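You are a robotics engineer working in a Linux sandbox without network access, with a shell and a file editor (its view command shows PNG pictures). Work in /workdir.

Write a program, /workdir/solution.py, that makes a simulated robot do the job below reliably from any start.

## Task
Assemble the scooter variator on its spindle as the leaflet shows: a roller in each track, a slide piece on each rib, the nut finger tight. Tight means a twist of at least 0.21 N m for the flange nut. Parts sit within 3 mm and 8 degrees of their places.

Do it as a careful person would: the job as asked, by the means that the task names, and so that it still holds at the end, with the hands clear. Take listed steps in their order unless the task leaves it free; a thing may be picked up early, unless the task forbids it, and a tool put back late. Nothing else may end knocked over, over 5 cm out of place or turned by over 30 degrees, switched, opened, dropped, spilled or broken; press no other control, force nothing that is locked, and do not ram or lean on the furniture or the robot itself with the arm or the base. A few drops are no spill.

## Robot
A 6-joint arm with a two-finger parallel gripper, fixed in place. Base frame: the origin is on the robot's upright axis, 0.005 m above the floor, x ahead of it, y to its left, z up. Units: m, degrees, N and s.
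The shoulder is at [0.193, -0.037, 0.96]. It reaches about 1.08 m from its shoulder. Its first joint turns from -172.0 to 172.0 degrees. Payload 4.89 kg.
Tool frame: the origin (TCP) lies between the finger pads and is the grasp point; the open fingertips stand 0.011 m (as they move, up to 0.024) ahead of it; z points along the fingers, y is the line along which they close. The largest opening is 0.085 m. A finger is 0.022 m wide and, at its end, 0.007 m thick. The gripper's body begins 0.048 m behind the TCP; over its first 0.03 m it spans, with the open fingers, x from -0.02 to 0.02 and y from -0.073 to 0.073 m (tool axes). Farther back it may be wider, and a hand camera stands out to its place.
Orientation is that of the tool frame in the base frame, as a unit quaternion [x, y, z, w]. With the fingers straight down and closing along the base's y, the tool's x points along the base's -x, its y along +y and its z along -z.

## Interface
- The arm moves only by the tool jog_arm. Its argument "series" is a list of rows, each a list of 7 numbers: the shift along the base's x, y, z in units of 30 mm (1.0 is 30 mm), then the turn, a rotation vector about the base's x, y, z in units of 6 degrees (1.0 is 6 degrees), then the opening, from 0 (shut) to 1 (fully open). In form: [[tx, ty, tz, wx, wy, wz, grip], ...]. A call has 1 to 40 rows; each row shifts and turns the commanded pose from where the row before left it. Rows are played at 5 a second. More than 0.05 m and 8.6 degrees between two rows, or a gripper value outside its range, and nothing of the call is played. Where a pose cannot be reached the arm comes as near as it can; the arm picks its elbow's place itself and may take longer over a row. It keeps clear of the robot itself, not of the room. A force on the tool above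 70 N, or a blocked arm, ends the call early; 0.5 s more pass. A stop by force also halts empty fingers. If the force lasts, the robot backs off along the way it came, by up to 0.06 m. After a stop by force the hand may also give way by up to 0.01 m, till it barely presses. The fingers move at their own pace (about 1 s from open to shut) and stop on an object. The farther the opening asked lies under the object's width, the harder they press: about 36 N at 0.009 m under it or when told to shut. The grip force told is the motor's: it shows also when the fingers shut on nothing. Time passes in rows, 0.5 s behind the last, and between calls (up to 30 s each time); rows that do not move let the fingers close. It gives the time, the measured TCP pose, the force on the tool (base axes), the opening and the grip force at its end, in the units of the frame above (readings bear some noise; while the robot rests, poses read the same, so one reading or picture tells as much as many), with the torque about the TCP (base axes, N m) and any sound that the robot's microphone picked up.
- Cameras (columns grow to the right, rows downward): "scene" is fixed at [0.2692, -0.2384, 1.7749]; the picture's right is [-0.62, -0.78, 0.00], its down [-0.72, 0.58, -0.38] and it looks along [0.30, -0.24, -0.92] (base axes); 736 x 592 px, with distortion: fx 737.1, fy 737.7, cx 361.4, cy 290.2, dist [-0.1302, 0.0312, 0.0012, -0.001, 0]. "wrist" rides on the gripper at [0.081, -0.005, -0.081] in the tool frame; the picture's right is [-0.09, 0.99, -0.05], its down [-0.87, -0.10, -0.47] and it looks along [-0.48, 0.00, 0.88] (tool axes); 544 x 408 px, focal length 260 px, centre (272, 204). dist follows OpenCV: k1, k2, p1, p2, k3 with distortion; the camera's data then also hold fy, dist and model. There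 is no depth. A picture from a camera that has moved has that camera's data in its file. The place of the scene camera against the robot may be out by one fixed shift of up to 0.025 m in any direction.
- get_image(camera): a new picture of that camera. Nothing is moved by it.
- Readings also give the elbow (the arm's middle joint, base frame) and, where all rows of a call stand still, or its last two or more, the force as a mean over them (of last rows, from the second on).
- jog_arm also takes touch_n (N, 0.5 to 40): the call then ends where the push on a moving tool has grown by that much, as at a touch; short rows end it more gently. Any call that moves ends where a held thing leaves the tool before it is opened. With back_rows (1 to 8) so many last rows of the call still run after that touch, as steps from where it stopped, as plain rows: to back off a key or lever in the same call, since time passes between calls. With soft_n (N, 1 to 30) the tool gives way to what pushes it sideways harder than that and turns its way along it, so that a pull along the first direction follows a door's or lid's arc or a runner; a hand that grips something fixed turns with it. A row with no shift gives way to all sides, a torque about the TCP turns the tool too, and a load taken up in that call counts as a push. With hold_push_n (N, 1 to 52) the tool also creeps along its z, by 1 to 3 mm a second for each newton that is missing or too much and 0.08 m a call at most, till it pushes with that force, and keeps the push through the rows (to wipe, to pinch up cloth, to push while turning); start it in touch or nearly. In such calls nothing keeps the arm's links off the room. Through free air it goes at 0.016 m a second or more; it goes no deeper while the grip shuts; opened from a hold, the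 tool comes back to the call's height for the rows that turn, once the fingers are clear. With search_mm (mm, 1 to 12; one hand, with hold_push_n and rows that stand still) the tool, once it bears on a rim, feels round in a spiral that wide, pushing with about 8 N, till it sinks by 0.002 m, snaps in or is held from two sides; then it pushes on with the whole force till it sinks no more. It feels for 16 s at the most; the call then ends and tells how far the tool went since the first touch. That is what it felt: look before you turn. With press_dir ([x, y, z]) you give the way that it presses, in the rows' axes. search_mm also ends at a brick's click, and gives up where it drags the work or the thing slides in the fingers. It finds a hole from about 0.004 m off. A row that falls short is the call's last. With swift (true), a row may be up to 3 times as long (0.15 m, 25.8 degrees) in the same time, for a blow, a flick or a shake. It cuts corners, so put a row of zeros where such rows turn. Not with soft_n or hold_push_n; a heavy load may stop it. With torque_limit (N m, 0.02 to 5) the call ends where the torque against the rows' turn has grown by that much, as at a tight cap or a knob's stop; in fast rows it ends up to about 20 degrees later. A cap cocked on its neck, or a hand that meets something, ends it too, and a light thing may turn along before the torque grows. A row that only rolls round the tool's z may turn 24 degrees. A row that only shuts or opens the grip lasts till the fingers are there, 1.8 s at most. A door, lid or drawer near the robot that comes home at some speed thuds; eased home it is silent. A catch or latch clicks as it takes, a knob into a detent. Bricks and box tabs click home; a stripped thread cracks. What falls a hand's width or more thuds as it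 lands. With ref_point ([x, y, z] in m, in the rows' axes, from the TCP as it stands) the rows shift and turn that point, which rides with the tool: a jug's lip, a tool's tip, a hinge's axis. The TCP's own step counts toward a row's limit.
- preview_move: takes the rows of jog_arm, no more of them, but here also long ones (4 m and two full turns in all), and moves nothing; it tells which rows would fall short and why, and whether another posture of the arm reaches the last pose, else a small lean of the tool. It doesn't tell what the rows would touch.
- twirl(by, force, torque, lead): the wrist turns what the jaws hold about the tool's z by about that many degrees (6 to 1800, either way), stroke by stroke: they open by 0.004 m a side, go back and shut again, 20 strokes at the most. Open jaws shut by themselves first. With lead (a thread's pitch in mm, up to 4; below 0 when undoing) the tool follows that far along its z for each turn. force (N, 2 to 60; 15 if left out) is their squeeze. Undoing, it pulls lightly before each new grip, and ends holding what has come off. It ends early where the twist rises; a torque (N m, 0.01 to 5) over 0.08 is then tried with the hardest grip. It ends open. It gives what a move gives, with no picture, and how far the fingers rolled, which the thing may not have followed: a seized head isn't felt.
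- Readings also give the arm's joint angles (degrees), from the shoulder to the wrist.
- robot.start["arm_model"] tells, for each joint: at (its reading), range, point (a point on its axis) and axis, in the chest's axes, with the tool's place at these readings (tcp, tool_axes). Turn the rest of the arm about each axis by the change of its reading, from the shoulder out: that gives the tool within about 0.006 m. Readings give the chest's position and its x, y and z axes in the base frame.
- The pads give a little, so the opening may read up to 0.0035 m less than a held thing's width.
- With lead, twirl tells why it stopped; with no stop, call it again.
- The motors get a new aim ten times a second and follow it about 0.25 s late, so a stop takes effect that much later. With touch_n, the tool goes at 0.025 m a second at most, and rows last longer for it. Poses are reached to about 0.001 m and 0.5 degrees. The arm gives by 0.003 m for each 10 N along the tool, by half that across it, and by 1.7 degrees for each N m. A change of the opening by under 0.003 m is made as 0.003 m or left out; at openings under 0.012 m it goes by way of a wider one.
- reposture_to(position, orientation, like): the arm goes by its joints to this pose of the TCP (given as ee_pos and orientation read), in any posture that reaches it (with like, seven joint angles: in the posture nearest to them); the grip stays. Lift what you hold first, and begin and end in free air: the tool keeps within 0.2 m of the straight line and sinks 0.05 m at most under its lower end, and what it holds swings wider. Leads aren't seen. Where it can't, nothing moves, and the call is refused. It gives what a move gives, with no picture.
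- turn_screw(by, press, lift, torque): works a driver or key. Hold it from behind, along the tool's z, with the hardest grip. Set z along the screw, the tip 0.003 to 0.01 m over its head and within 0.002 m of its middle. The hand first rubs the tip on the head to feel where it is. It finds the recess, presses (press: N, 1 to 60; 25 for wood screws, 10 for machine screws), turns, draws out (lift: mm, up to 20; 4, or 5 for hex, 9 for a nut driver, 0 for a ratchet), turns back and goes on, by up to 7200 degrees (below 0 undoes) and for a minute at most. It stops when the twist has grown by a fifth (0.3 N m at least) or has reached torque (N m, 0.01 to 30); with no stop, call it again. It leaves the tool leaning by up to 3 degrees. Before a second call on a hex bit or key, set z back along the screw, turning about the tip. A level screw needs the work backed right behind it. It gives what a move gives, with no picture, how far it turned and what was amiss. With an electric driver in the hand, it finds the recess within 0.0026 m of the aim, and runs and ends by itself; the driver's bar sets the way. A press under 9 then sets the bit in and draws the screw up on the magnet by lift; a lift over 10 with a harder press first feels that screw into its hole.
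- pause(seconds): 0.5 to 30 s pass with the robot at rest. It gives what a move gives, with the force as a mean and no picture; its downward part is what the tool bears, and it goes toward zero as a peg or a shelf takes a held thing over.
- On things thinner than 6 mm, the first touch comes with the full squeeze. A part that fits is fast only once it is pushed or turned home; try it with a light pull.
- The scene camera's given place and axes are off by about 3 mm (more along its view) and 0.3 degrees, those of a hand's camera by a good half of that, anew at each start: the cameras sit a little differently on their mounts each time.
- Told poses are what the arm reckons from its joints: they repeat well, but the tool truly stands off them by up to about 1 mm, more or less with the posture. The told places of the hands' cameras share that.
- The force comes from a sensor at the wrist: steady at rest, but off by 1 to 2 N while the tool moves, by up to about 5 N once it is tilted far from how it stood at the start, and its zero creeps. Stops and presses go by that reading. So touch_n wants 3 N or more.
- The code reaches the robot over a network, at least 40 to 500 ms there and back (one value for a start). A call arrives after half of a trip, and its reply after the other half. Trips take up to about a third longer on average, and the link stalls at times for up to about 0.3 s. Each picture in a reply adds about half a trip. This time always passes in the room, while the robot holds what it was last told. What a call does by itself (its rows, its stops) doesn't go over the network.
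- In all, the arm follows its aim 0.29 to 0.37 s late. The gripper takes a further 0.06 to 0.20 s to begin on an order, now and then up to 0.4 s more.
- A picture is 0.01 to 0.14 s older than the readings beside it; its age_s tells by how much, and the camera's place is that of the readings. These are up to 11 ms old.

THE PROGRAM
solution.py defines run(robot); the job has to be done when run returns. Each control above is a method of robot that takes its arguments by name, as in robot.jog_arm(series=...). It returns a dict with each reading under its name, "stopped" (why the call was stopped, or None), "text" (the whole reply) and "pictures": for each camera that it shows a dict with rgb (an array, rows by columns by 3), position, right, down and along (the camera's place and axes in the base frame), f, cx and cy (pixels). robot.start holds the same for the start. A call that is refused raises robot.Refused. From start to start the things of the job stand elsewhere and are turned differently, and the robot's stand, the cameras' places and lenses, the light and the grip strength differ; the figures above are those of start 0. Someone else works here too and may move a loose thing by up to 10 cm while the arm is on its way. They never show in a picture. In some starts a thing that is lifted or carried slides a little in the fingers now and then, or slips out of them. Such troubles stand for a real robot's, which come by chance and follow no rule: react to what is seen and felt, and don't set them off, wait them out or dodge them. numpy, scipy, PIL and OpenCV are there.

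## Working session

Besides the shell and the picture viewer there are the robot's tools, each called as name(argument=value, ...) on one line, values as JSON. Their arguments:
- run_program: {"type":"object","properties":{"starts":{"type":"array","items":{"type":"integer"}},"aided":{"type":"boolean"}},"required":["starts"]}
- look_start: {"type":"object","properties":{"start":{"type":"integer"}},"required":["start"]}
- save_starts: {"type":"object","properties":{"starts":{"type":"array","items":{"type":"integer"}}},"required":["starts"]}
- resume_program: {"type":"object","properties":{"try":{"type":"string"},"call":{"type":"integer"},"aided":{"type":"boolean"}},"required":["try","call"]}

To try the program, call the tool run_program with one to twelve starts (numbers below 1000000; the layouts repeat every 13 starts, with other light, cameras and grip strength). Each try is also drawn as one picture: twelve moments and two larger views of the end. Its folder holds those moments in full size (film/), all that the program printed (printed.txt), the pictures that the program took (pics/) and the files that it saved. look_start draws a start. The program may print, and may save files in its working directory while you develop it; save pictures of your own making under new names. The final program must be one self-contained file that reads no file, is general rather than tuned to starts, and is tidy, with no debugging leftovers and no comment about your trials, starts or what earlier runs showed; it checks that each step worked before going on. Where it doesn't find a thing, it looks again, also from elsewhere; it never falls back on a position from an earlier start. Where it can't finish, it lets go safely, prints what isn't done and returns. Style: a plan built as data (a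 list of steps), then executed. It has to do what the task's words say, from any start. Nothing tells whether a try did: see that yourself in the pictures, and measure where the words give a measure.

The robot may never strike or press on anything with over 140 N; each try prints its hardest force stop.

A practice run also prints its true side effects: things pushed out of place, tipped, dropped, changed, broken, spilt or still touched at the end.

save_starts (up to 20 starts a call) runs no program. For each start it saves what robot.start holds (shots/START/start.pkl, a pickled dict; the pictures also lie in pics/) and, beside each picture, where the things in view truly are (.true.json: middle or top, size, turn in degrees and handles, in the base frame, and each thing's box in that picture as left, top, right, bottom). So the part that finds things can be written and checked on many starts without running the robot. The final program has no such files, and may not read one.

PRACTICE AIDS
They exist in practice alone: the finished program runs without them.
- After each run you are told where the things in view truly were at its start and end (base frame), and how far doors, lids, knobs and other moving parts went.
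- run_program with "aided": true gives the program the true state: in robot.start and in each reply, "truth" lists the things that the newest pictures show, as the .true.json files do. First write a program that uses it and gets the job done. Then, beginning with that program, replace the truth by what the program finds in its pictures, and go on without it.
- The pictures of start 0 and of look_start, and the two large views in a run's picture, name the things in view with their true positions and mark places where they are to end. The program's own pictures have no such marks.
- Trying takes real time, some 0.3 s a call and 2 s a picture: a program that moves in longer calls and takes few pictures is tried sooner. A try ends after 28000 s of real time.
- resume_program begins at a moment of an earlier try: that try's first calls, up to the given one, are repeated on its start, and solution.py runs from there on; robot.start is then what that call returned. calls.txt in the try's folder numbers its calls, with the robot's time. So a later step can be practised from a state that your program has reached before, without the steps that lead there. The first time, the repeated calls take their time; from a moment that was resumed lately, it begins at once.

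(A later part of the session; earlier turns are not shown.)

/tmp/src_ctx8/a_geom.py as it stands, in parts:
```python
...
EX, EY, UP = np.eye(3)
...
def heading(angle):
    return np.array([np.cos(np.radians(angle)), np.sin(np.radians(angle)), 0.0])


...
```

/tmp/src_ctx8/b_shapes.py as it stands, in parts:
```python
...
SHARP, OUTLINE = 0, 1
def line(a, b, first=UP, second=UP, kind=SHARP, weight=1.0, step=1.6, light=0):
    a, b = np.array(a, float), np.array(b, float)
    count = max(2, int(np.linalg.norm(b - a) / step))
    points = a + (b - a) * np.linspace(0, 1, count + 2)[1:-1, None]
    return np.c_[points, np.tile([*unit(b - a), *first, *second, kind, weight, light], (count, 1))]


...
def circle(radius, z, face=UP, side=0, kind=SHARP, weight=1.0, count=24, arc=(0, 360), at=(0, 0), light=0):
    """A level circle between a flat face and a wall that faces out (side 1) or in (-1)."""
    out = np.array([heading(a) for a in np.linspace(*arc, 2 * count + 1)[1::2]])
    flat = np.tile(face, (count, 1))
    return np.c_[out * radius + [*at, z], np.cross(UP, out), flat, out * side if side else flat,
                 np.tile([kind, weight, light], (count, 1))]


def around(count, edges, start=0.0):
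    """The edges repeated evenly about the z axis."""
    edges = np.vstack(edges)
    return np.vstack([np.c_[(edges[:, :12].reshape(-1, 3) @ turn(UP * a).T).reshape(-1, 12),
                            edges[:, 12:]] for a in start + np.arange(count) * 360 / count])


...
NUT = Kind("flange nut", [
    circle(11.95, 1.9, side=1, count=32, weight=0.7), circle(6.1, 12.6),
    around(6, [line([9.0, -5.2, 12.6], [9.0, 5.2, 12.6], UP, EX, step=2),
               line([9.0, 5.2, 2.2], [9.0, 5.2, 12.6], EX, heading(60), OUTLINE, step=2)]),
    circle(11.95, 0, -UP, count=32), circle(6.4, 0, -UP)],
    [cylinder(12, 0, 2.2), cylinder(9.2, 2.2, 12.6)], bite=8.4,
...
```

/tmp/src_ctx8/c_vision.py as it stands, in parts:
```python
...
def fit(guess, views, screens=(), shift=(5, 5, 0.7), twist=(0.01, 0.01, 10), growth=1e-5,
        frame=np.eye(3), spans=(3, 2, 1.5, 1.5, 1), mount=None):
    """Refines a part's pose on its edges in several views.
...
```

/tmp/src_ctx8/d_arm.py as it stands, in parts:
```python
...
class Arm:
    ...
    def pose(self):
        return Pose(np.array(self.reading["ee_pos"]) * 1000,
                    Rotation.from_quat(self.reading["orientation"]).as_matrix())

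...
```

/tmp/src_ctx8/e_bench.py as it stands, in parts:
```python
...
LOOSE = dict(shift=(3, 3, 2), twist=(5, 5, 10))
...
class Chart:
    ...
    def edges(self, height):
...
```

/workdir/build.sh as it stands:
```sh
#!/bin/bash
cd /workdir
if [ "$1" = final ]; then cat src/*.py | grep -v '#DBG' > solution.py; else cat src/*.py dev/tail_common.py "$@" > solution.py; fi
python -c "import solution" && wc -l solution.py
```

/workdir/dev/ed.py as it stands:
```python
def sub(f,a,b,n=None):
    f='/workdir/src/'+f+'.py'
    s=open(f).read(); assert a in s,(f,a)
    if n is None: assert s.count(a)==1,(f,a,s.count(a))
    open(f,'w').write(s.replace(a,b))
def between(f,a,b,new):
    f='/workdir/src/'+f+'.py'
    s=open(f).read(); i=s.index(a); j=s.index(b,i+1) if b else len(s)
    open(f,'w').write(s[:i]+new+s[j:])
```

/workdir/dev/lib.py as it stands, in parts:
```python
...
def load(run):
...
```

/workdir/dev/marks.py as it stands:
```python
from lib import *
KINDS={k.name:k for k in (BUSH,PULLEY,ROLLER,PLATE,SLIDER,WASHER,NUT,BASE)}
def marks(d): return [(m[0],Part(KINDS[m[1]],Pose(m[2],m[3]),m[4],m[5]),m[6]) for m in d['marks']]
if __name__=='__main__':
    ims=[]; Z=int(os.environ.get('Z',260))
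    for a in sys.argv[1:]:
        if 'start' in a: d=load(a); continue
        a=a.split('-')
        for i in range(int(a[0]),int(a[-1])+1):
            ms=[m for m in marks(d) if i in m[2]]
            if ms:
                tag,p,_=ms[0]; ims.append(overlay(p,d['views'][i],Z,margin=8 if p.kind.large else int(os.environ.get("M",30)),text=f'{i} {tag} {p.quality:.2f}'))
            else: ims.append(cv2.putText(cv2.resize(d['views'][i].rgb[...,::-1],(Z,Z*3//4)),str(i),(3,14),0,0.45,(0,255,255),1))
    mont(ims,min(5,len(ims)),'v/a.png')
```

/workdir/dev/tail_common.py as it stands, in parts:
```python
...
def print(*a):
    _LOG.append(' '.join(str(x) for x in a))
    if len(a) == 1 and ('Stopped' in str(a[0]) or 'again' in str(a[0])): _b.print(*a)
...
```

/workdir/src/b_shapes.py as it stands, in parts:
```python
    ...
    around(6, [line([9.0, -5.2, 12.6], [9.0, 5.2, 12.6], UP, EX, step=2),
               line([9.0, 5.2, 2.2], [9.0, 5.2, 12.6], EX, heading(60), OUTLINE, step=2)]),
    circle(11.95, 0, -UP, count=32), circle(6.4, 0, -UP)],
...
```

run_program(starts=[0,3,7,10], aided=true)

```text
start 0: the program ran to its end; ended at 852 s after 420 calls; force stops 0; side effects: none; picture: runs/037_start0/film.png
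truly, at the start (base frame, m): steel drive bush middle [0.586, -0.378, 0.752], turned -45.0 degrees; sliding pulley middle [0.801, -0.302, 0.754], turned -142.0 degrees; green roller middle [0.57, -0.734, 0.743], turned 92.0 degrees; green roller middle [0.578, -0.439, 0.743], turned -99.0 degrees; green roller middle [0.639, -0.582, 0.743], turned -100.0 degrees; green roller middle [0.735, -0.324, 0.743], turned 19.0 degrees; green roller middle [0.463, -0.705, 0.743], turned 125.0 degrees; green roller middle [0.693, -0.295, 0.743], turned -176.0 degrees; gold ramp plate middle [0.845, -0.398, 0.742], turned -64.0 degrees; white slide piece middle [0.737, -0.534, 0.743], turned 177.0 degrees; white slide piece middle [0.662, -0.313, 0.743], turned 65.0 degrees; white slide piece middle [0.648, -0.281, 0.743], turned -17.0 degrees; black thrust washer middle [0.513, -0.529, 0.748], turned -158.0 degrees; flange nut middle [0.519, -0.37, 0.741], turned -50.0 degrees
truly, at the end (base frame, m): steel drive bush middle [0.594, -0.384, 0.752], turned 8.0 degrees; sliding pulley middle [0.801, -0.302, 0.754], turned -142.0 degrees; green roller middle [0.57, -0.734, 0.743], turned 92.0 degrees; green roller middle [0.578, -0.439, 0.743], turned -99.0 degrees; green roller middle [0.639, -0.582, 0.743], turned -100.0 degrees; green roller middle [0.735, -0.324, 0.743], turned 19.0 degrees; green roller middle [0.463, -0.705, 0.743], turned 125.0 degrees; green roller middle [0.693, -0.295, 0.743], turned -176.0 degrees; gold ramp plate middle [0.845, -0.398, 0.742], turned -64.0 degrees; white slide piece middle [0.737, -0.534, 0.743], turned 177.0 degrees; white slide piece middle [0.662, -0.313, 0.743], turned 65.0 degrees; white slide piece middle [0.648, -0.281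, 0.743], turned -17.0 degrees; black thrust washer middle [0.513, -0.529, 0.748], turned -158.0 degrees; flange nut middle [0.695, -0.571, 0.741], turned 34.0 degrees; scooter variator leaflet middle [0.844, -0.647, 0.875], turned -142.0 degrees
t3: the part slipped out of the fingers; trying again
t4: the part slipped out of the fingers; trying again

start 3: the program ran to its end; ended at 678 s after 319 calls; force stops 0; side effects: none; picture: runs/037_start3/film.png
truly, at the start (base frame, m): steel drive bush middle [0.696, 0.168, 0.761], turned -45.0 degrees; sliding pulley middle [0.629, 0.222, 0.764], turned 151.0 degrees; green roller middle [0.719, -0.013, 0.762], turned 49.0 degrees; green roller middle [0.62, -0.136, 0.752], turned -49.0 degrees; green roller middle [0.703, -0.156, 0.752], turned -19.0 degrees; green roller middle [0.872, -0.157, 0.752], turned 28.0 degrees; green roller middle [0.874, 0.196, 0.752], turned -44.0 degrees; green roller middle [0.686, 0.068, 0.752], turned 174.0 degrees; gold ramp plate middle [0.855, 0.305, 0.751], turned 137.0 degrees; white slide piece middle [0.658, 0.134, 0.752], turned -35.0 degrees; white slide piece middle [0.78, 0.254, 0.752], turned 41.0 degrees; white slide piece middle [0.917, 0.156, 0.752], turned 104.0 degrees; black thrust washer middle [0.714, -0.102, 0.757], turned -87.0 degrees; flange nut middle [0.612, 0.083, 0.75], turned -162.0 degrees
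truly, at the end (base frame, m): steel drive bush middle [0.899, 0.1, 0.761], turned -59.0 degrees; sliding pulley middle [0.629, 0.222, 0.764], turned 151.0 degrees; green roller middle [0.719, -0.013, 0.762], turned 49.0 degrees; green roller middle [0.62, -0.136, 0.752], turned -49.0 degrees; green roller middle [0.703, -0.156, 0.752], turned -19.0 degrees; green roller middle [0.872, -0.157, 0.752], turned 28.0 degrees; green roller middle [0.874, 0.196, 0.752], turned -44.0 degrees; green roller middle [0.686, 0.068, 0.752], turned 174.0 degrees; gold ramp plate middle [0.855, 0.305, 0.751], turned 137.0 degrees; white slide piece middle [0.658, 0.134, 0.752], turned -35.0 degrees; white slide piece middle [0.78, 0.254, 0.752], turned 41.0 degrees; white slide piece middle [0.917, 0.156, 0.752], turned 104.0 degrees; black thrust washer middle [0.714, -0.102, 0.757], turned -87.0 degrees; flange nut middle [0.888, 0.041, 0.75], turned 134.0 degrees; scooter variator leaflet middle [1.055, 0.072, 0.878], turned -105.0 degrees

start 7: the program ran to its end; ended at 707 s after 377 calls; force stops 0; side effects: none; picture: runs/037_start7/film.png
truly, at the start (base frame, m): steel drive bush middle [0.684, 0.228, 0.751], turned -46.0 degrees; sliding pulley middle [0.73, 0.341, 0.754], turned 169.0 degrees; green roller middle [0.62, 0.099, 0.742], turned -2.0 degrees; green roller middle [0.818, 0.015, 0.752], turned -10.0 degrees; green roller middle [0.656, -0.16, 0.742], turned -165.0 degrees; green roller middle [0.835, 0.293, 0.742], turned 35.0 degrees; green roller middle [0.92, 0.195, 0.742], turned 1.0 degrees; green roller middle [0.865, 0.216, 0.748], turned 18.0 degrees; gold ramp plate middle [0.84, 0.358, 0.741], turned -30.0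 degrees; white slide piece middle [0.656, 0.259, 0.742], turned 134.0 degrees; white slide piece middle [0.663, -0.104, 0.742], turned -94.0 degrees; white slide piece middle [0.656, 0.147, 0.742], turned -94.0 degrees; black thrust washer middle [0.782, 0.046, 0.748], turned -114.0 degrees; flange nut middle [0.692, 0.186, 0.74], turned -144.0 degrees
truly, at the end (base frame, m): steel drive bush middle [0.689, 0.183, 0.751], turned -97.0 degrees; sliding pulley middle [0.73, 0.341, 0.754], turned 169.0 degrees; green roller middle [0.62, 0.099, 0.742], turned -2.0 degrees; green roller middle [0.818, 0.015, 0.752], turned -10.0 degrees; green roller middle [0.656, -0.16, 0.742], turned -165.0 degrees; green roller middle [0.835, 0.293, 0.742], turned 35.0 degrees; green roller middle [0.92, 0.195, 0.742], turned 1.0 degrees; green roller middle [0.865, 0.216, 0.748], turned 18.0 degrees; gold ramp plate middle [0.84, 0.358, 0.741], turned -30.0 degrees; white slide piece middle [0.656, 0.259, 0.742], turned 134.0 degrees; white slide piece middle [0.663, -0.104, 0.742], turned -94.0 degrees; white slide piece middle [0.719, 0.129, 0.742], turned -86.0 degrees; black thrust washer middle [0.782, 0.046, 0.748], turned -114.0 degrees; flange nut middle [0.913, 0.067, 0.74], turned -96.0 degrees; scooter variator leaflet middle [1.065, 0.114, 0.857], turned -95.0 degrees
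f: the flange nut is not where it was seen; trying again

start 10: the program ran to its end; ended at 786 s after 385 calls; force stops 0; side effects: none; picture: runs/037_start10/film.png
truly, at the start (base frame, m): steel drive bush middle [0.771, 0.212, 0.758], turned 152.0 degrees; sliding pulley middle [0.664, 0.215, 0.76], turned -13.0 degrees; green roller middle [0.903, 0.204, 0.749], turned -160.0 degrees; green roller middle [0.695, -0.17, 0.749], turned 114.0 degrees; green roller middle [0.791, -0.081, 0.759], turned -30.0 degrees; green roller middle [0.923, 0.167, 0.749], turned -144.0 degrees; green roller middle [0.756, 0.124, 0.755], turned 96.0 degrees; green roller middle [0.718, 0.123, 0.749], turned -152.0 degrees; gold ramp plate middle [0.821, 0.28, 0.748], turned -76.0 degrees; white slide piece middle [0.805, 0.249, 0.752], turned 86.0 degrees; white slide piece middle [0.937, -0.181, 0.75], turned 135.0 degrees; white slide piece middle [0.631, 0.114, 0.75], turned -145.0 degrees; black thrust washer middle [0.862, -0.028, 0.755], turned -111.0 degrees; flange nut middle [0.916, 0.099, 0.748], turned 25.0 degrees
truly, at the end (base frame, m): 
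t5: the part slipped out of the fingers; trying again
```

```bash
cd /workdir && for s in 0 3 7 10; do echo "== $s"; grep -E "^inspect|again|Stopped|Error|LOST" runs/037_start$s/log.txt | sed -E 's/inspect (flange|drive) //; s/\[[0-9, ]+\] //; s/moved .* tilt/t/; s/ again//; s/flange //' | tr '\n' '|' | cut -c1-1500; echo; done
```

```text
== 0
nut q 0.75 t 1|FETCHED nut 93.0|nut q 0.80 t 0|TUMBLED nut 1|nut q 0.56 t 105|nut q 0.85 t 1|FETCHED nut 212.2|nut q 0.82 t 0|nut q 0.66 t 106|TUMBLED nut 2|nut q 0.66 t 179|LOST stopped in row 12: the held thing left the tool; the commanded pose is now the measured one 342.4 [66.86 98.15 72.51]|t3: the part slipped out of the fingers; trying|nut q 0.62 t 105|nut q 0.85 t 0|FETCHED nut 443.8|TUMBLED nut 0|nut q 0.82 t 0|FETCHED nut 501.2|nut q 0.85 t 0|LOST stopped in row 5: the held thing left the tool; the commanded pose is now the measured one 536.1 [ 86.   100.18  68.81]|t4: the part slipped out of the fingers; trying|nut q 0.84 t 0|FETCHED nut 585.2|nut q 0.85 t 0|TUMBLED nut 1|nut q 0.54 t 102|nut q 0.82 t 0|FETCHED nut 697.9|bush q 0.75 t 1|FETCHED drive bush 728.5|bush q 0.75 t 1|TUMBLED drive bush 1|bush q 0.60 t 91|bush q 0.75 t 179|FETCHED drive bush 837.9|

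== 3
nut q 0.81 t 1|FETCHED nut 87.8|nut q 0.85 t 1|TUMBLED nut 1|nut q 0.58 t 105|nut q 0.83 t 1|FETCHED nut 196.8|nut q 0.87 t 1|nut q 0.54 t 105|TUMBLED nut 2|nut q 0.63 t 178|nut q 0.55 t 105|nut q 0.84 t 1|FETCHED nut 372.3|TUMBLED nut 0|nut q 0.80 t 1|FETCHED nut 418.8|nut q 0.83 t 1|TUMBLED nut 1|nut q 0.50 t 103|nut q 0.85 t 1|FETCHED nut 522.3|bush q 0.73 t 0|FETCHED drive bush 551.5|bush q 0.77 t 0|TUMBLED drive bush 1|bush q 0.68 t 89|bush q 0.74 t 180|FETCHED drive bush 664.5|

== 7
nut q 0.75 t 0|FETCHED nut 92.1|nut q 0.74 t 1|TUMBLED nut 1|nut q 0.44 t 102|nut q 0.67 t 1|FETCHED nut 190.0|nut q 0.66 t 1|nut q 0.43 t 105|TUMBLED nut 2|nut q 0.65 t 177|nut q 0.54 t 104|nut q 0.69 t 1|FETCHED nut 345.4|TUMBLED nut 0|nut q 0.55 t 177|nut q 0.44 t 104|nut q 0.69 t 1|FETCHED nut 454.8|nut q 0.64 t 1|TUMBLED nut 1|nut q 0.41 t 102|f: the nut is not where it was seen; trying|nut q 0.49 t 105|nut q 0.71 t 0|FETCHED nut 577.7|bush q 0.62 t 1|FETCHED drive bush 603.4|bush q 0.67 t 0|TUMBLED drive bush 1|bush q 0.56 t 89|bush q 0.66 t 0|FETCHED drive bush 695.8|

== 10
inspect roller q 0.79 t 86|nut q 0.87 t 1|FETCHED nut 126.0|nut q 0.84 t 0|TUMBLED nut 1|nut q 0.50 t 104|nut q 0.88 t 0|FETCHED nut 240.6|nut q 0.87 t 0|nut q 0.50 t 104|TUMBLED nut 2|nut q 0.73 t 179|nut q 0.52 t 105|nut q 0.85 t 0|FETCHED nut 431.9|TUMBLED nut 0|nut q 0.78 t 0|FETCHED nut 479.7|nut q 0.83 t 0|TUMBLED nut 1|nut q 0.53 t 104|nut q 0.87 t 0|FETCHED nut 587.8|bush q 0.74 t 0|LOST stopped in row 5: the held thing left the tool; the commanded pose is now the measured one 619.2 [-108.67   -9.58   83.7 ]|t5: the part slipped out of the fingers; trying|bush q 0.78 t 0|FETCHED drive bush 664.7|bush q 0.75 t 0|TUMBLED drive bush 1|bush q 0.49 t 89|bush q 0.74 t 0|FETCHED drive bush 773.5|
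```

```bash
cd /workdir && grep -E "^inspect.*tilt 10" runs/037_start7/log.txt | cut -c1-60; grep -E "^inspect.*tilt 10" runs/037_start10/log.txt | cut -c1-60; sed -n '/^def visible_edges/,/^def find_base/p' src/c_vision.py
```

```text
inspect flange nut [16, 17] q 0.44 moved [ 5.47  4.63 -1.61]
inspect flange nut [29, 30] q 0.43 moved [-6.42  2.98 -1.84]
inspect flange nut [35, 36] q 0.54 moved [-4.47  2.87 -1.09]
inspect flange nut [52, 53] q 0.44 moved [ 2.9  -2.27 -1.46]
inspect flange nut [61, 62] q 0.41 moved [-5.55  5.71 -0.99]
inspect flange nut [69, 70] q 0.49 moved [ 7.1  -3.63 -0.33]
inspect flange nut [22, 23] q 0.50 moved [ 3.99 -4.32 -1.88]
inspect flange nut [35, 36] q 0.50 moved [ 5.65 -4.67 -1.4 ]
inspect flange nut [42, 43] q 0.52 moved [ 3.62  2.81 -1.64]
inspect flange nut [62, 63] q 0.53 moved [ 3.48  4.4  -1.64]
def visible_edges(part, view, screens=()):
    """Points, pixels, picture normals, weights and light sides of the edges that the view shows."""
    edges, eye = part.kind.edges, view.camera.p
    sight = unit(part.pose.to_local(eye) - edges[:, :3] * part.scale)
    first, second = (sight * edges[:, 6:9]).sum(1) > 0, (sight * edges[:, 9:12]).sum(1) > 0
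    facing = np.where(edges[:, 12] == OUTLINE, first ^ second, first | second)
    edges, sight = edges[facing], sight[facing]
    points = part.pose.to_world(edges[:, :3] * part.scale)
    seen = view.shows(points)
    if seen.any():
        seen &= ~hidden(points, eye, part.solids()[1:] + list(screens))
    points, edges, sight = points[seen], edges[seen], sight[seen]
    pixels = view.project(points)
    along = unit(view.project(points + 0.1 * edges[:, 3:6] @ part.pose.axes.T) - pixels)
    weights = edges[:, 13] * np.linalg.norm(np.cross(sight, edges[:, 3:6]), axis=1)
    return points, pixels, np.c_[-along[:, 1], along[:, 0]], weights, edges[:, 14]


def edge_field(gx, gy):
    """Edge direction as a doubled-angle vector whose length saturates with contrast."""
    xx, yy, xy = (gx * gx).sum(2), (gy * gy).sum(2), (gx * gy).sum(2)
    power = xx + yy + 1e-6
    return np.dstack([xx - yy, 2 * xy]) / (power + 2 * FAINT_EDGE * np.sqrt(power))[..., None]


def search(guesses, views, reach, step, screens=()):
    """Slides each guess sideways to where its edges match best; returns them best first."""
    grid = np.arange(-int(reach / step), int(reach / step) + 1) * step
    shifts = np.array([[x, y, 0] for x in grid for y in grid if np.hypot(x, y) <= reach + 0.1])
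    scores, weight = np.zeros((len(guesses), len(shifts))), np.zeros(len(guesses))
    centre = guesses[0].centre()
    for view in views:
        offsets = view.project(centre + shifts) - view.project(centre)
        if not view.shows(centre + shifts).any():
            continue
        gx, gy, corner = view.window(view.project(guesses[0].hull()), abs(offsets).max() + 30,
                                     guesses[0].kind.colour)
        directions = cv2.GaussianBlur(edge_field(gx, gy), (0, 0), 0.7)
        for i, guess in enumerate(guesses):
            _, pixels, normals, weights, _ = visible_edges(guess, view, screens)
            if len(pixels):
                x, y = normals.T
                wanted = np.c_[x * x - y * y, 2 * x * y] * weights[:, None]
                found = sample(directions, pixels - corner + offsets[:, None])
                scores[i] += found.reshape(len(shifts), -1) @ wanted.ravel()
                weight[i] += weights.sum()
    scores /= weight[:, None] + 5
    found = [Part(g.kind, g.pose.shifted(shifts[s.argmax()]), g.scale, s.max())
             for g, s in zip(guesses, scores)]
    return sorted(found, key=lambda part: -part.quality)


def match_edges(part, view, span, screens):
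    """Looks across each model edge for the picture's edge.

    Returns the points, the pixels that each would move across its edge for a millimetre of
    shift, the offsets found (pixels), how sure each find is, and the samples' weights.
    """
    points, pixels, normals, weights, light = visible_edges(part, view, screens)
    if len(points) < 4:
        return np.zeros((0, 3)), np.zeros((0, 3)), np.zeros(0), np.zeros(0), np.zeros(0)
    gx, gy, corner = view.window(pixels, span + 6, part.kind.colour)
    steps = np.arange(-span - 0.5, span + 0.6, 0.5)
    probe = pixels[:, None] - corner + normals[:, None] * steps[:, None]
    gx, gy = sample(gx, probe, cv2.INTER_CUBIC), sample(gy, probe, cv2.INTER_CUBIC)
    nx, ny = normals[:, 0, None, None], normals[:, 1, None, None]
    across, along = np.linalg.norm(gx * nx + gy * ny, axis=2), np.linalg.norm(gy * nx - gx * ny, axis=2)
    peak = np.zeros(across.shape, bool)
    peak[:, 1:-1] = (across[:, 1:-1] > across[:, :-2]) & (across[:, 1:-1] >= across[:, 2:])
    strength = np.maximum(across - along, 0) * peak * ((gx * nx + gy * ny)[..., 0] * light[:, None] <= 0)
    best = np.clip((np.sqrt(strength) * np.exp(-0.5 * (steps / span) ** 2)).argmax(1), 1, len(steps) - 2)
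    rows = np.arange(len(points))
    before, at, after = (across[rows, best + k] for k in (-1, 0, 1))
    offsets = steps[best] + np.clip(0.25 * (after - before) / np.maximum(2 * at - before - after, 1e-6),
                                    -0.5, 0.5)
    sure = strength[rows, best] ** 2 / (strength[rows, best] ** 2 + FAINT_EDGE ** 2)
    slopes = np.stack([((view.project(points + 0.1 * e) - pixels) * normals).sum(1) * 10
                       for e in np.eye(3)], 1)
    return points, slopes, offsets, sure, weights


def rate(part, views, screens=()):
    """The share of the part's visible edges that the pictures confirm."""
    found, total = 0.0, 3.0
    for view in views:
        _, _, offsets, sure, weights = match_edges(part, view, 1.5, screens)
        found += (weights * sure * np.exp(-0.5 * (offsets / 0.8) ** 2)).sum()
        total += weights.sum()
    return found / total


def fit(guess, views, screens=(), shift=(5, 5, 0.7), twist=(0.01, 0.01, 10), growth=1e-5,
        frame=np.eye(3), spans=(3, 2, 1.5, 1.5, 1), mount=None):
    """Refines a part's pose on its edges in several views.

    shift, twist (along frame's axes) and growth say how far the guess may be off. With mount,
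    the hand camera's pose in the tool is refined too, in place.
    """
    part = guess.at(guess.pose)
    slack = np.r_[shift, np.radians(twist), growth, [] if mount is None else [3, 3, 0.001, .01, .01, .01]]
    gone = np.zeros(len(slack))
    for span in spans:
        matrix, vector = np.diag(slack ** -2.0), -gone / slack ** 2
        for view in views:
            points, slopes, offsets, sure, weights = match_edges(part, view, span, screens)
            arms = points - part.pose.p
            rows = np.c_[slopes @ frame, np.cross(arms, slopes) @ frame, (arms * slopes).sum(1)]
            if mount is not None:
                rows = np.c_[rows, -slopes @ view.tool.axes,
                             -np.cross(points - view.camera.p, slopes) @ view.tool.axes]
            trusted = rows.T * (2 * weights * sure / (1 + (offsets / (0.45 * span)) ** 2))
            matrix += trusted @ rows
            vector += trusted @ offsets
        change = np.linalg.solve(matrix, vector)
        gone += change
        part.pose = Pose(part.pose.p + frame @ change[:3],
                         turn(np.degrees(frame @ change[3:6])) @ part.pose.axes)
        part.scale *= 1 + change[6]
        if mount is not None:
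            mount.p = mount.p + change[7:10]
            mount.axes = turn(np.degrees(change[10:])) @ mount.axes
    part.quality = rate(part, views, screens)
    return part


def best_fit(guesses, views, reach, screens=(), keep=3, step=1.2, **slack):
    """Searches from all guesses, refines the most promising and returns the best."""
    found = search(guesses, views, reach, step, screens)[:keep]
    return max((fit(part, views, screens, **slack) for part in found), key=lambda part: part.quality)


def peaks(score, spacing, count):
    """Indices of the highest local maxima of a map, best first."""
    score, found = score.astype(np.float32), []
    for _ in range(count):
        row, column = np.unravel_index(score.argmax(), score.shape)
        found.append((row, column))
        cv2.circle(score, (int(column), int(row)), int(spacing), float(score.min()), -1)
    return found


def ring_mean(image, inner, outer):
    """Each pixel's mean over the ring between two radii (pixels)."""
    span = np.arange(-int(outer), int(outer) + 1)
    radius = np.hypot(*np.meshgrid(span, span))
    kernel = ((radius >= inner) & (radius <= outer)).astype(np.float32)
    return cv2.filter2D(image.astype(np.float32), -1, kernel / kernel.sum())


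def find_base(view, middle):
```

```bash
cd /workdir && M=8 Z=300 python3 dev/marks.py 037_start7 16 17 29 30 61 62 037_start10 22 23 35 36
```

```text
(no output)
```

View /workdir/v/a.png

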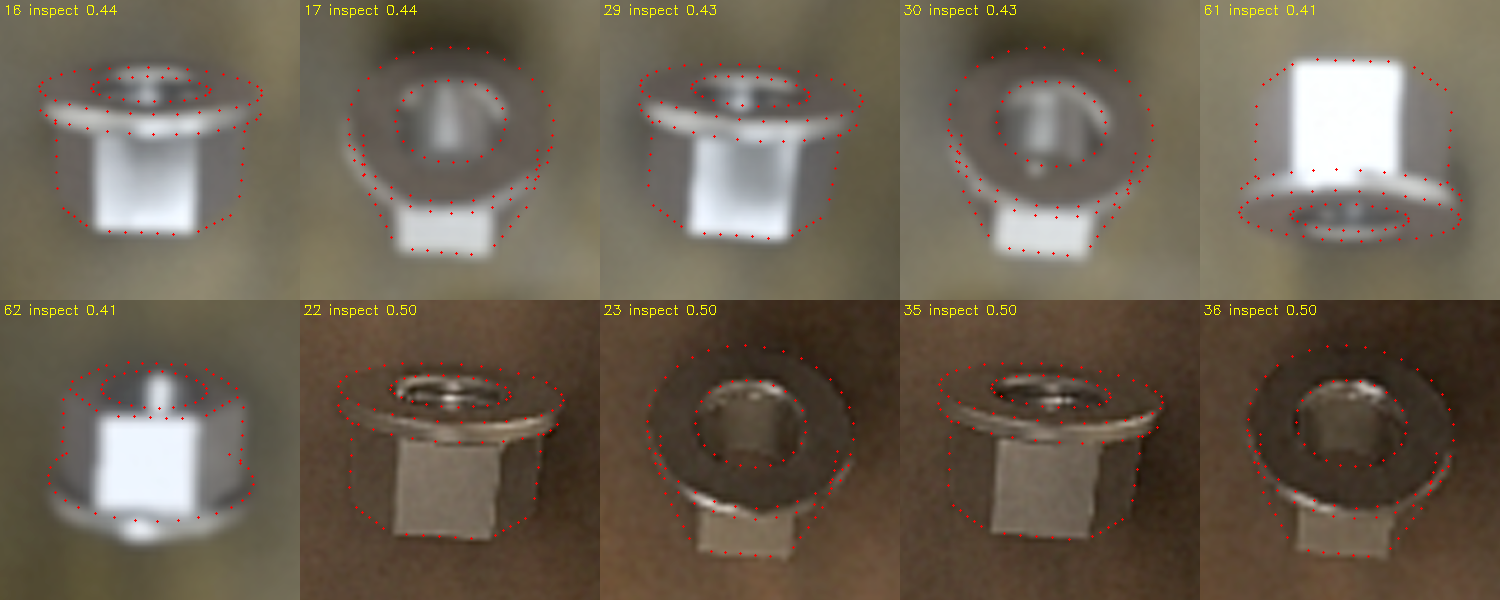

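```bash
cd /workdir/dev && cat > t_nutq.py <<'E'
from marks import *
old=NUT.edges.copy()
def model(kind,step,w=1.0,rb=6.4,zb=0):
    return np.vstack([circle(11.95, 1.9, side=1, count=32, weight=0.7), circle(6.1, 12.6),
    around(6, [line([9.0, -5.2, 12.6], [9.0, 5.2, 12.6], UP, EX, step=2),
               line([9.0, 5.2, 2.2], [9.0, 5.2, 12.6], EX, heading(60), kind, weight=w,step=step)]),
    circle(11.95, 0, -UP, count=32), circle(rb, zb, -UP)])
ms=[old,model(SHARP,2),model(SHARP,1.4),model(SHARP,1.4,rb=6.2,zb=0.6),model(SHARP,1.4,rb=7)]
R={}
for run in ['037_start0','037_start3','037_start7','037_start10']:
    d=load(run)
    for tag,p,idx in marks(d):
        if p.kind is NUT and tag=='inspect':
            vs=[d['views'][i] for i in idx]; q=[]
            for m in ms:
                NUT.edges=m; q.append(fit(p,vs,(),**LOOSE).quality)
            R.setdefault((run,int(round(p.pose.tilt/90))),[]).append(q)
for k in sorted(R,key=lambda k:k[1]): print(k,len(R[k]),np.mean(R[k],0),np.min(R[k],0))
E
python3 t_nutq.py
```

```text
('037_start0', 0) 10 [0.82 0.81 0.81 0.81 0.81] [0.74 0.74 0.74 0.74 0.74]
('037_start3', 0) 8 [0.84 0.84 0.84 0.84 0.84] [0.8  0.81 0.81 0.81 0.81]
('037_start7', 0) 8 [0.69 0.69 0.68 0.68 0.68] [0.64 0.64 0.63 0.63 0.63]
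('037_start10', 0) 8 [0.85 0.84 0.83 0.83 0.83] [0.76 0.76 0.76 0.76 0.76]
('037_start0', 1) 4 [0.61 0.64 0.65 0.65 0.66] [0.56 0.59 0.59 0.57 0.61]
('037_start3', 1) 4 [0.57 0.6  0.61 0.6  0.62] [0.55 0.58 0.59 0.57 0.6 ]
('037_start7', 1) 6 [0.46 0.5  0.52 0.51 0.53] [0.43 0.46 0.47 0.45 0.47]
('037_start10', 1) 4 [0.53 0.56 0.56 0.54 0.56] [0.5  0.54 0.54 0.51 0.55]
('037_start0', 2) 1 [0.66 0.64 0.62 0.64 0.53] [0.66 0.64 0.62 0.64 0.53]
('037_start3', 2) 1 [0.62 0.62 0.58 0.62 0.54] [0.62 0.62 0.58 0.62 0.54]
('037_start7', 2) 2 [0.6  0.58 0.56 0.59 0.52] [0.54 0.52 0.51 0.5  0.5 ]
('037_start10', 2) 1 [0.73 0.71 0.69 0.69 0.57] [0.73 0.71 0.69 0.69 0.57]
```

```bash
cd /workdir/dev && python3 - <<'E'
from ed import *
sub('b_shapes',"EX, heading(60), OUTLINE, step=2)]),","EX, heading(60))]),")
E
cd .. && ./build.sh
```

```text
2215 solution.py
```

run_program(starts=[101,102,103,104,105,106,107,108,109,110,111,112])

```text
start 101: the program ran to its end; ended at 1061 s after 559 calls; force stops 0; side effects: none; picture: runs/038_start101/film.png
truly, at the start (base frame, m): steel drive bush middle [0.771, 0.212, 0.758], turned 152.0 degrees; sliding pulley middle [0.664, 0.215, 0.76], turned -13.0 degrees; green roller middle [0.903, 0.204, 0.749], turned -160.0 degrees; green roller middle [0.695, -0.17, 0.749], turned 114.0 degrees; green roller middle [0.791, -0.081, 0.759], turned -30.0 degrees; green roller middle [0.923, 0.167, 0.749], turned -144.0 degrees; green roller middle [0.756, 0.124, 0.755], turned 96.0 degrees; green roller middle [0.718, 0.123, 0.749], turned -152.0 degrees; gold ramp plate middle [0.821, 0.28, 0.748], turned -76.0 degrees; white slide piece middle [0.805, 0.249, 0.752], turned 86.0 degrees; white slide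 piece middle [0.937, -0.181, 0.75], turned 135.0 degrees; white slide piece middle [0.632, 0.114, 0.75], turned -145.0 degrees; black thrust washer middle [0.862, -0.028, 0.755], turned -111.0 degrees; flange nut middle [0.916, 0.098, 0.748], turned 25.0 degrees
truly, at the end (base frame, m): sliding pulley middle [0.808, 0.109, 0.798], turned -77.0 degrees; gold ramp plate middle [0.807, 0.109, 0.818], turned -77.0 degrees; white slide piece middle [0.818, 0.143, 0.816], turned 74.0 degrees; white slide piece middle [0.832, 0.083, 0.816], turned -46.0 degrees; white slide piece middle [0.773, 0.101, 0.816], turned -167.0 degrees; flange nut middle [0.808, 0.109, 0.834], turned -93.0 degrees; scooter variator leaflet middle [1.071, 0.148, 0.879], turned -71.0 degrees
roller 6 into a track: the roller is not where it was seen; trying again
ramp plate over the ribs: the part slipped out of the fingers; trying again
ramp plate over the ribs: the part slipped out of the fingers; trying again

start 102: the program ran to its end; ended at 1021 s after 571 calls; force stops 0; side effects: none; picture: runs/038_start102/film.png
truly, at the start (base frame, m): steel drive bush middle [0.749, 0.264, 0.76], turned -64.0 degrees; sliding pulley middle [0.825, 0.216, 0.762], turned -106.0 degrees; green roller middle [0.934, -0.104, 0.751], turned -168.0 degrees; green roller middle [0.887, 0.018, 0.756], turned -121.0 degrees; green roller middle [0.909, 0.126, 0.756], turned -110.0 degrees; green roller middle [0.658, -0.205, 0.751], turned 179.0 degrees; green roller middle [0.914, -0.175, 0.751], turned 4.0 degrees; green roller middle [0.723, 0.031, 0.751], turned 107.0 degrees; gold ramp plate middle [0.986, 0.218, 0.75], turned -103.0 degrees; white slide piece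 middle [0.692, -0.197, 0.751], turned 6.0 degrees; white slide piece middle [0.755, 0.13, 0.751], turned 129.0 degrees; white slide piece middle [0.846, -0.051, 0.761], turned -142.0 degrees; black thrust washer middle [0.778, -0.129, 0.756], turned -120.0 degrees; flange nut middle [0.739, 0.09, 0.749], turned 112.0 degrees
truly, at the end (base frame, m): sliding pulley middle [0.863, 0.072, 0.8], turned -99.0 degrees; gold ramp plate middle [0.863, 0.073, 0.821], turned -100.0 degrees; white slide piece middle [0.876, 0.038, 0.819], turned -69.0 degrees; white slide piece middle [0.827, 0.078, 0.819], turned 171.0 degrees; white slide piece middle [0.886, 0.1, 0.819], turned 50.0 degrees; black thrust washer middle [0.863, 0.073, 0.829], turned -106.0 degrees; flange nut middle [0.863, 0.073, 0.837], turned -178.0 degrees; scooter variator leaflet middle [1.088, -0.099, 0.88], turned -95.0 degrees
slide piece 3 onto a rib: the part slipped out of the fingers; trying again

start 103: the program ran to its end; ended at 1088 s after 508 calls; force stops 0; side effects: none; picture: runs/038_start103/film.png
truly, at the start (base frame, m): steel drive bush middle [0.762, -0.033, 0.766], turned -61.0 degrees; sliding pulley middle [0.705, 0.481, 0.768], turned 100.0 degrees; green roller middle [0.909, 0.014, 0.756], turned -167.0 degrees; green roller middle [0.636, 0.026, 0.756], turned 21.0 degrees; green roller middle [0.877, 0.226, 0.756], turned 108.0 degrees; green roller middle [0.884, 0.544, 0.756], turned 49.0 degrees; green roller middle [0.857, 0.266, 0.767], turned 119.0 degrees; green roller middle [0.804, 0.271, 0.762], turned -89.0 degrees; gold ramp plate middle [0.809, 0.433, 0.755], turned -103.0 degrees; white slide piece middle [0.83,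 0.221, 0.767], turned 60.0 degrees; white slide piece middle [0.628, 0.356, 0.757], turned 115.0 degrees; white slide piece middle [0.629, 0.112, 0.757], turned -73.0 degrees; black thrust washer middle [0.827, 0.179, 0.763], turned -62.0 degrees; flange nut middle [0.709, 0.296, 0.755], turned -163.0 degrees
truly, at the end (base frame, m): sliding pulley middle [0.806, 0.323, 0.807], turned 30.0 degrees; gold ramp plate middle [0.806, 0.323, 0.829], turned -90.0 degrees; white slide piece middle [0.824, 0.291, 0.826], turned -59.0 degrees; white slide piece middle [0.825, 0.356, 0.826], turned 60.0 degrees; white slide piece middle [0.768, 0.324, 0.826], turned 180.0 degrees; black thrust washer middle [0.806, 0.323, 0.837], turned -47.0 degrees; flange nut middle [0.805, 0.323, 0.845], turned -128.0 degrees; scooter variator leaflet middle [1.076, 0.281, 0.877], turned -105.0 degrees
ramp plate over the ribs: the ramp plate is not where it was seen; trying again

start 104: the program ran to its end; ended at 46 s after 28 calls; force stops 0; side effects: none; picture: runs/038_start104/film.png
truly, at the start (base frame, m): steel drive bush middle [0.586, -0.378, 0.752], turned -45.0 degrees; sliding pulley middle [0.801, -0.302, 0.754], turned -142.0 degrees; green roller middle [0.571, -0.734, 0.743], turned 92.0 degrees; green roller middle [0.576, -0.429, 0.743], turned 90.0 degrees; green roller middle [0.639, -0.581, 0.743], turned -100.0 degrees; green roller middle [0.735, -0.324, 0.743], turned 19.0 degrees; green roller middle [0.464, -0.704, 0.743], turned 125.0 degrees; green roller middle [0.693, -0.295, 0.743], turned -176.0 degrees; gold ramp plate middle [0.845, -0.398, 0.742], turned -64.0 degrees; white slide piece middle [0.737, -0.534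, 0.743], turned 177.0 degrees; white slide piece middle [0.662, -0.313, 0.743], turned 65.0 degrees; white slide piece middle [0.648, -0.28, 0.743], turned -17.0 degrees; black thrust washer middle [0.513, -0.529, 0.748], turned -158.0 degrees; flange nut middle [0.519, -0.37, 0.741], turned -50.0 degrees
truly, at the end (base frame, m): steel drive bush middle [0.586, -0.378, 0.752], turned -45.0 degrees; sliding pulley middle [0.801, -0.302, 0.754], turned -142.0 degrees; green roller middle [0.571, -0.734, 0.743], turned 92.0 degrees; green roller middle [0.576, -0.429, 0.743], turned 90.0 degrees; green roller middle [0.639, -0.581, 0.743], turned -100.0 degrees; green roller middle [0.735, -0.324, 0.743], turned 19.0 degrees; green roller middle [0.464, -0.704, 0.743], turned 125.0 degrees; green roller middle [0.693, -0.295, 0.743], turned -176.0 degrees; gold ramp plate middle [0.845, -0.398, 0.742], turned -64.0 degrees; white slide piece middle [0.737, -0.534, 0.743], turned 177.0 degrees; white slide piece middle [0.662, -0.313, 0.743], turned 65.0 degrees; white slide piece middle [0.648, -0.28, 0.743], turned -17.0 degrees; black thrust washer middle [0.513, -0.529, 0.748], turned -158.0 degrees; flange nut middle [0.519, -0.37, 0.741], turned -50.0 degrees; scooter variator leaflet middle [0.844, -0.647, 0.875], turned -142.0 degrees
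Stopped: the spindle is not where it was seen

start 105: the program ran to its end; ended at 1488 s after 657 calls; force stops 0; side effects: none; picture: runs/038_start105/film.png
truly, at the start (base frame, m): steel drive bush middle [0.787, -0.077, 0.764], turned 10.0 degrees; sliding pulley middle [0.686, 0.299, 0.766], turned 136.0 degrees; green roller middle [0.869, 0.126, 0.755], turned 58.0 degrees; green roller middle [0.664, 0.2, 0.755], turned 177.0 degrees; green roller middle [0.697, -0.172, 0.755], turned 112.0 degrees; green roller middle [0.567, 0.05, 0.755], turned -171.0 degrees; green roller middle [0.758, -0.112, 0.755], turned -134.0 degrees; green roller middle [0.843, 0.051, 0.755], turned 169.0 degrees; gold ramp plate middle [0.835, 0.359, 0.754], turned 45.0 degrees; white slide piece middle [0.653, -0.061, 0.765], turned -161.0 degrees; white slide piece middle [0.545, -0.018, 0.755], turned 156.0 degrees; white slide piece middle [0.599, 0.316, 0.755], turned 56.0 degrees; black thrust washer middle [0.695, -0.035, 0.762], turned -109.0 degrees; flange nut middle [0.643, 0.421, 0.753], turned 150.0 degrees
truly, at the end (base frame, m): sliding pulley middle [0.746, 0.184, 0.803], turned 140.0 degrees; gold ramp plate middle [0.745, 0.184, 0.824], turned 21.0 degrees; white slide piece middle [0.768, 0.212, 0.821], turned 50.0 degrees; white slide piece middle [0.758, 0.151, 0.821], turned -70.0 degrees; white slide piece middle [0.711, 0.19, 0.821], turned 171.0 degrees; black thrust washer middle [0.745, 0.184, 0.831], turned 114.0 degrees; flange nut middle [0.745, 0.184, 0.839], turned -105.0 degrees; scooter variator leaflet middle [0.992, 0.084, 0.878], turned -99.0 degrees
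drive bush onto the spindle: the drive bush is not where it was seen; trying again
thrust washer onto the spindle: the part slipped out of the fingers; trying again
thrust washer onto the spindle: the part slipped out of the fingers; trying again
thrust washer onto the spindle: the thrust washer is not where it was seen; trying again
thrust washer onto the spindle: the thrust washer is not where it was seen; trying again
thrust washer onto the spindle: the thrust washer is not where it was seen; trying again

start 106: the program ran to its end; ended at 857 s after 484 calls; force stops 0; side effects: none; picture: runs/038_start106/film.png
truly, at the start (base frame, m): steel drive bush middle [0.663, 0.124, 0.75], turned 86.0 degrees; sliding pulley middle [0.778, 0.23, 0.752], turned -98.0 degrees; green roller middle [0.625, -0.23, 0.741], turned -143.0 degrees; green roller middle [0.642, 0.049, 0.741], turned -15.0 degrees; green roller middle [0.68, -0.232, 0.741], turned 162.0 degrees; green roller middle [0.867, 0.177, 0.743], turned -32.0 degrees; green roller middle [0.771, -0.173, 0.751], turned -173.0 degrees; green roller middle [0.922, 0.081, 0.741], turned 170.0 degrees; gold ramp plate middle [0.899, 0.181, 0.74], turned -93.0 degrees; white slide piece middle [0.953, 0.17, 0.741], turned -68.0 degrees; white slide piece middle [0.775, 0.096, 0.747], turned -124.0 degrees; white slide piece middle [0.779, -0.095, 0.751], turned -69.0 degrees; black thrust washer middle [0.728, -0.157, 0.747], turned -93.0 degrees; flange nut middle [0.7, 0.259, 0.739], turned 42.0 degrees
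truly, at the end (base frame, m): sliding pulley middle [0.81, 0.044, 0.792], turned -103.0 degrees; gold ramp plate middle [0.809, 0.044, 0.813], turned -103.0 degrees; white slide piece middle [0.835, 0.072, 0.811], turned 48.0 degrees; white slide piece middle [0.773, 0.053, 0.811], turned 168.0 degrees; white slide piece middle [0.821, 0.008, 0.811], turned -72.0 degrees; black thrust washer middle [0.81, 0.044, 0.822], turned -78.0 degrees; flange nut middle [0.81, 0.044, 0.83], turned 63.0 degrees; scooter variator leaflet middle [1.037, -0.067, 0.864], turned -107.0 degrees

start 107: the program ran to its end; ended at 836 s after 442 calls; force stops 0; side effects: none; picture: runs/038_start107/film.png
truly, at the start (base frame, m): steel drive bush middle [0.696, 0.168, 0.761], turned -45.0 degrees; sliding pulley middle [0.629, 0.221, 0.764], turned 151.0 degrees; green roller middle [0.719, -0.013, 0.762], turned 49.0 degrees; green roller middle [0.619, -0.137, 0.752], turned -49.0 degrees; green roller middle [0.703, -0.156, 0.752], turned -19.0 degrees; green roller middle [0.872, -0.157, 0.752], turned 28.0 degrees; green roller middle [0.874, 0.195, 0.752], turned -44.0 degrees; green roller middle [0.686, 0.068, 0.752], turned 174.0 degrees; gold ramp plate middle [0.855, 0.305, 0.751], turned 137.0 degrees; white slide piece middle [0.658, 0.134, 0.752], turned -35.0 degrees; white slide piece middle [0.78, 0.254, 0.752], turned 41.0 degrees; white slide piece middle [0.917, 0.155, 0.752], turned 104.0 degrees; black thrust washer middle [0.714, -0.102, 0.757], turned -87.0 degrees; flange nut middle [0.612, 0.083, 0.75], turned -162.0 degrees
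truly, at the end (base frame, m): sliding pulley middle [0.781, 0.136, 0.803], turned 141.0 degrees; gold ramp plate middle [0.782, 0.135, 0.825], turned 141.0 degrees; white slide piece middle [0.744, 0.141, 0.822], turned 171.0 degrees; white slide piece middle [0.805, 0.165, 0.822], turned 51.0 degrees; white slide piece middle [0.795, 0.1, 0.822], turned -69.0 degrees; black thrust washer middle [0.782, 0.135, 0.833], turned -117.0 degrees; flange nut middle [0.782, 0.135, 0.841], turned 10.0 degrees; scooter variator leaflet middle [1.055, 0.071, 0.878], turned -105.0 degrees

start 108: the program ran to its end; ended at 938 s after 474 calls; force stops 0; side effects: none; picture: runs/038_start108/film.png
truly, at the start (base frame, m): steel drive bush middle [0.62, 0.097, 0.758], turned 99.0 degrees; sliding pulley middle [0.633, 0.399, 0.761], turned -140.0 degrees; green roller middle [0.725, 0.079, 0.759], turned 56.0 degrees; green roller middle [0.77, 0.164, 0.759], turned 6.0 degrees; green roller middle [0.925, 0.155, 0.749], turned -106.0 degrees; green roller middle [0.891, -0.007, 0.749], turned 168.0 degrees; green roller middle [0.619, 0.181, 0.749], turned -61.0 degrees; green roller middle [0.833, 0.33, 0.755], turned -138.0 degrees; gold ramp plate middle [0.88, 0.398, 0.748], turned -92.0 degrees; white slide piece middle [0.686, 0.208, 0.749], turned -70.0 degrees; white slide piece middle [0.852, 0.27, 0.755], turned -40.0 degrees; white slide piece middle [0.696, 0.244, 0.749], turned 109.0 degrees; black thrust washer middle [0.751, 0.037, 0.754], turned -99.0 degrees; flange nut middle [0.686, 0.305, 0.747], turned -3.0 degrees
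truly, at the end (base frame, m): sliding pulley middle [0.796, 0.269, 0.801], turned 147.0 degrees; gold ramp plate middle [0.796, 0.269, 0.822], turned -93.0 degrees; white slide piece middle [0.758, 0.271, 0.82], turned 177.0 degrees; white slide piece middle [0.813, 0.235, 0.82], turned -63.0 degrees; white slide piece middle [0.817, 0.302, 0.82], turned 57.0 degrees; black thrust washer middle [0.796, 0.269, 0.831], turned -85.0 degrees; flange nut middle [0.796, 0.269, 0.839], turned 79.0 degrees; scooter variator leaflet middle [1.065, 0.205, 0.864], turned -94.0 degrees

start 109: the program ran to its end; ended at 1115 s after 466 calls; force stops 0; side effects: none; picture: runs/038_start109/film.png
truly, at the start (base frame, m): steel drive bush middle [0.72, 0.281, 0.751], turned -45.0 degrees; sliding pulley middle [0.784, 0.385, 0.753], turned -64.0 degrees; green roller middle [0.848, 0.114, 0.742], turned 0.0 degrees; green roller middle [0.804, 0.148, 0.742], turned 11.0 degrees; green roller middle [0.945, -0.092, 0.742], turned 176.0 degrees; green roller middle [0.942, 0.216, 0.747], turned 133.0 degrees; green roller middle [0.976, -0.026, 0.742], turned 4.0 degrees; green roller middle [0.825, 0.027, 0.752], turned 23.0 degrees; gold ramp plate middle [0.959, 0.374, 0.741], turned -95.0 degrees; white slide piece middle [0.794, 0.196, 0.742], turned 25.0 degrees; white slide piece middle [0.716, 0.192, 0.742], turned -86.0 degrees; white slide piece middle [0.811, 0.07, 0.752], turned 38.0 degrees; black thrust washer middle [0.875, 0.041, 0.747], turned -117.0 degrees; flange nut middle [0.855, 0.3, 0.74], turned 28.0 degrees
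truly, at the end (base frame, m): sliding pulley middle [0.888, 0.202, 0.792], turned -94.0 degrees; gold ramp plate middle [0.888, 0.202, 0.813], turned -94.0 degrees; white slide piece middle [0.904, 0.17, 0.81], turned -64.0 degrees; white slide piece middle [0.851, 0.205, 0.81], turned 177.0 degrees; white slide piece middle [0.909, 0.233, 0.81], turned 57.0 degrees; scooter variator leaflet middle [1.153, 0.121, 0.862], turned -87.0 degrees

start 110: the program ran to its end; ended at 1201 s after 540 calls; force stops 0; side effects: none; picture: runs/038_start110/film.png
truly, at the start (base frame, m): steel drive bush middle [0.717, 0.271, 0.764], turned -63.0 degrees; sliding pulley middle [0.754, 0.411, 0.766], turned 13.0 degrees; green roller middle [0.686, -0.066, 0.755], turned 65.0 degrees; green roller middle [0.748, 0.21, 0.755], turned 94.0 degrees; green roller middle [0.989, -0.016, 0.755], turned -35.0 degrees; green roller middle [0.673, 0.125, 0.755], turned -59.0 degrees; green roller middle [0.665, 0.011, 0.755], turned 128.0 degrees; green roller middle [0.703, 0.241, 0.755], turned -120.0 degrees; gold ramp plate middle [0.907, 0.385, 0.754], turned -102.0 degrees; white slide piece middle [0.659, 0.214, 0.755], turned -134.0 degrees; white slide piece middle [0.823, -0.061, 0.755], turned -144.0 degrees; white slide piece middle [0.938, 0.19, 0.755], turned -126.0 degrees; black thrust washer middle [0.853, 0.026, 0.761], turned -76.0 degrees; flange nut middle [0.865, 0.311, 0.753], turned 120.0 degrees
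truly, at the end (base frame, m): sliding pulley middle [0.853, 0.228, 0.805], turned 23.0 degrees; gold ramp plate middle [0.853, 0.228, 0.826], turned -97.0 degrees; white slide piece middle [0.816, 0.233, 0.824], turned 172.0 degrees; white slide piece middle [0.876, 0.258, 0.824], turned 53.0 degrees; white slide piece middle [0.868, 0.194, 0.824], turned -67.0 degrees; black thrust washer middle [0.854, 0.228, 0.834], turned -63.0 degrees; flange nut middle [0.853, 0.228, 0.842], turned -110.0 degrees; scooter variator leaflet middle [1.119, 0.228, 0.87], turned -91.0 degrees
drive bush onto the spindle: the part slipped out of the fingers; trying again
roller 6 into a track: the part slipped out of the fingers; trying again
thrust washer onto the spindle: the part slipped out of the fingers; trying again
thrust washer onto the spindle: the arm was stopped on its way; trying again
thrust washer onto the spindle: the thrust washer is not where it was seen; trying again

start 111: the program ran to its end; ended at 972 s after 471 calls; force stops 0; side effects: none; picture: runs/038_start111/film.png
truly, at the start (base frame, m): steel drive bush middle [0.684, 0.228, 0.751], turned -46.0 degrees; sliding pulley middle [0.73, 0.341, 0.754], turned 169.0 degrees; green roller middle [0.62, 0.099, 0.742], turned -2.0 degrees; green roller middle [0.818, 0.015, 0.752], turned -10.0 degrees; green roller middle [0.656, -0.16, 0.742], turned -165.0 degrees; green roller middle [0.835, 0.293, 0.742], turned 34.0 degrees; green roller middle [0.92, 0.194, 0.742], turned 1.0 degrees; green roller middle [0.865, 0.215, 0.748], turned 18.0 degrees; gold ramp plate middle [0.84, 0.358, 0.741], turned -30.0 degrees; white slide piece middle [0.656, 0.259, 0.742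], turned 134.0 degrees; white slide piece middle [0.663, -0.104, 0.742], turned -94.0 degrees; white slide piece middle [0.656, 0.146, 0.742], turned -94.0 degrees; black thrust washer middle [0.783, 0.045, 0.748], turned -113.0 degrees; flange nut middle [0.692, 0.186, 0.74], turned -144.0 degrees
truly, at the end (base frame, m): sliding pulley middle [0.813, 0.191, 0.793], turned 142.0 degrees; gold ramp plate middle [0.813, 0.191, 0.814], turned -98.0 degrees; white slide piece middle [0.776, 0.196, 0.811], turned 171.0 degrees; white slide piece middle [0.826, 0.157, 0.811], turned -68.0 degrees; white slide piece middle [0.836, 0.22, 0.811], turned 52.0 degrees; black thrust washer middle [0.813, 0.191, 0.822], turned 167.0 degrees; flange nut middle [0.813, 0.191, 0.83], turned -55.0 degrees; scooter variator leaflet middle [1.065, 0.114, 0.857], turned -95.0 degrees
roller 6 into a track: the part slipped out of the fingers; trying again

start 112: the program ran to its end; ended at 1080 s after 593 calls; force stops 0; side effects: none; picture: runs/038_start112/film.png
truly, at the start (base frame, m): steel drive bush middle [0.315, 0.598, 0.752], turned -74.0 degrees; sliding pulley middle [0.123, 0.493, 0.754], turned 177.0 degrees; green roller middle [0.212, 0.553, 0.743], turned -59.0 degrees; green roller middle [0.128, 0.768, 0.743], turned 38.0 degrees; green roller middle [0.247, 0.579, 0.743], turned -94.0 degrees; green roller middle [0.406, 0.875, 0.743], turned 148.0 degrees; green roller middle [0.329, 0.794, 0.753], turned -76.0 degrees; green roller middle [0.259, 0.627, 0.743], turned 5.0 degrees; gold ramp plate middle [-0.007, 0.565, 0.742], turned 37.0 degrees; white slide piece middle [0.129, 0.594, 0.749], turned -21.0 degrees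; white slide piece middle [0.072, 0.708, 0.743], turned 178.0 degrees; white slide piece middle [0.31, 0.919, 0.743], turned -80.0 degrees; black thrust washer middle [0.27, 0.731, 0.749], turned 40.0 degrees; flange nut middle [0.452, 0.829, 0.742], turned 164.0 degrees; scooter variator leaflet middle [-0.013, 0.854, 0.862], turned 63.0 degrees
truly, at the end (base frame, m): sliding pulley middle [0.153, 0.643, 0.792], turned 166.0 degrees; gold ramp plate middle [0.152, 0.643, 0.813], turned 46.0 degrees; white slide piece middle [0.161, 0.678, 0.81], turned 77.0 degrees; flange nut middle [0.153, 0.643, 0.828], turned -48.0 degrees; scooter variator leaflet middle [-0.013, 0.854, 0.862], turned 63.0 degrees
roller 4 into a track: the part slipped out of the fingers; trying again
```

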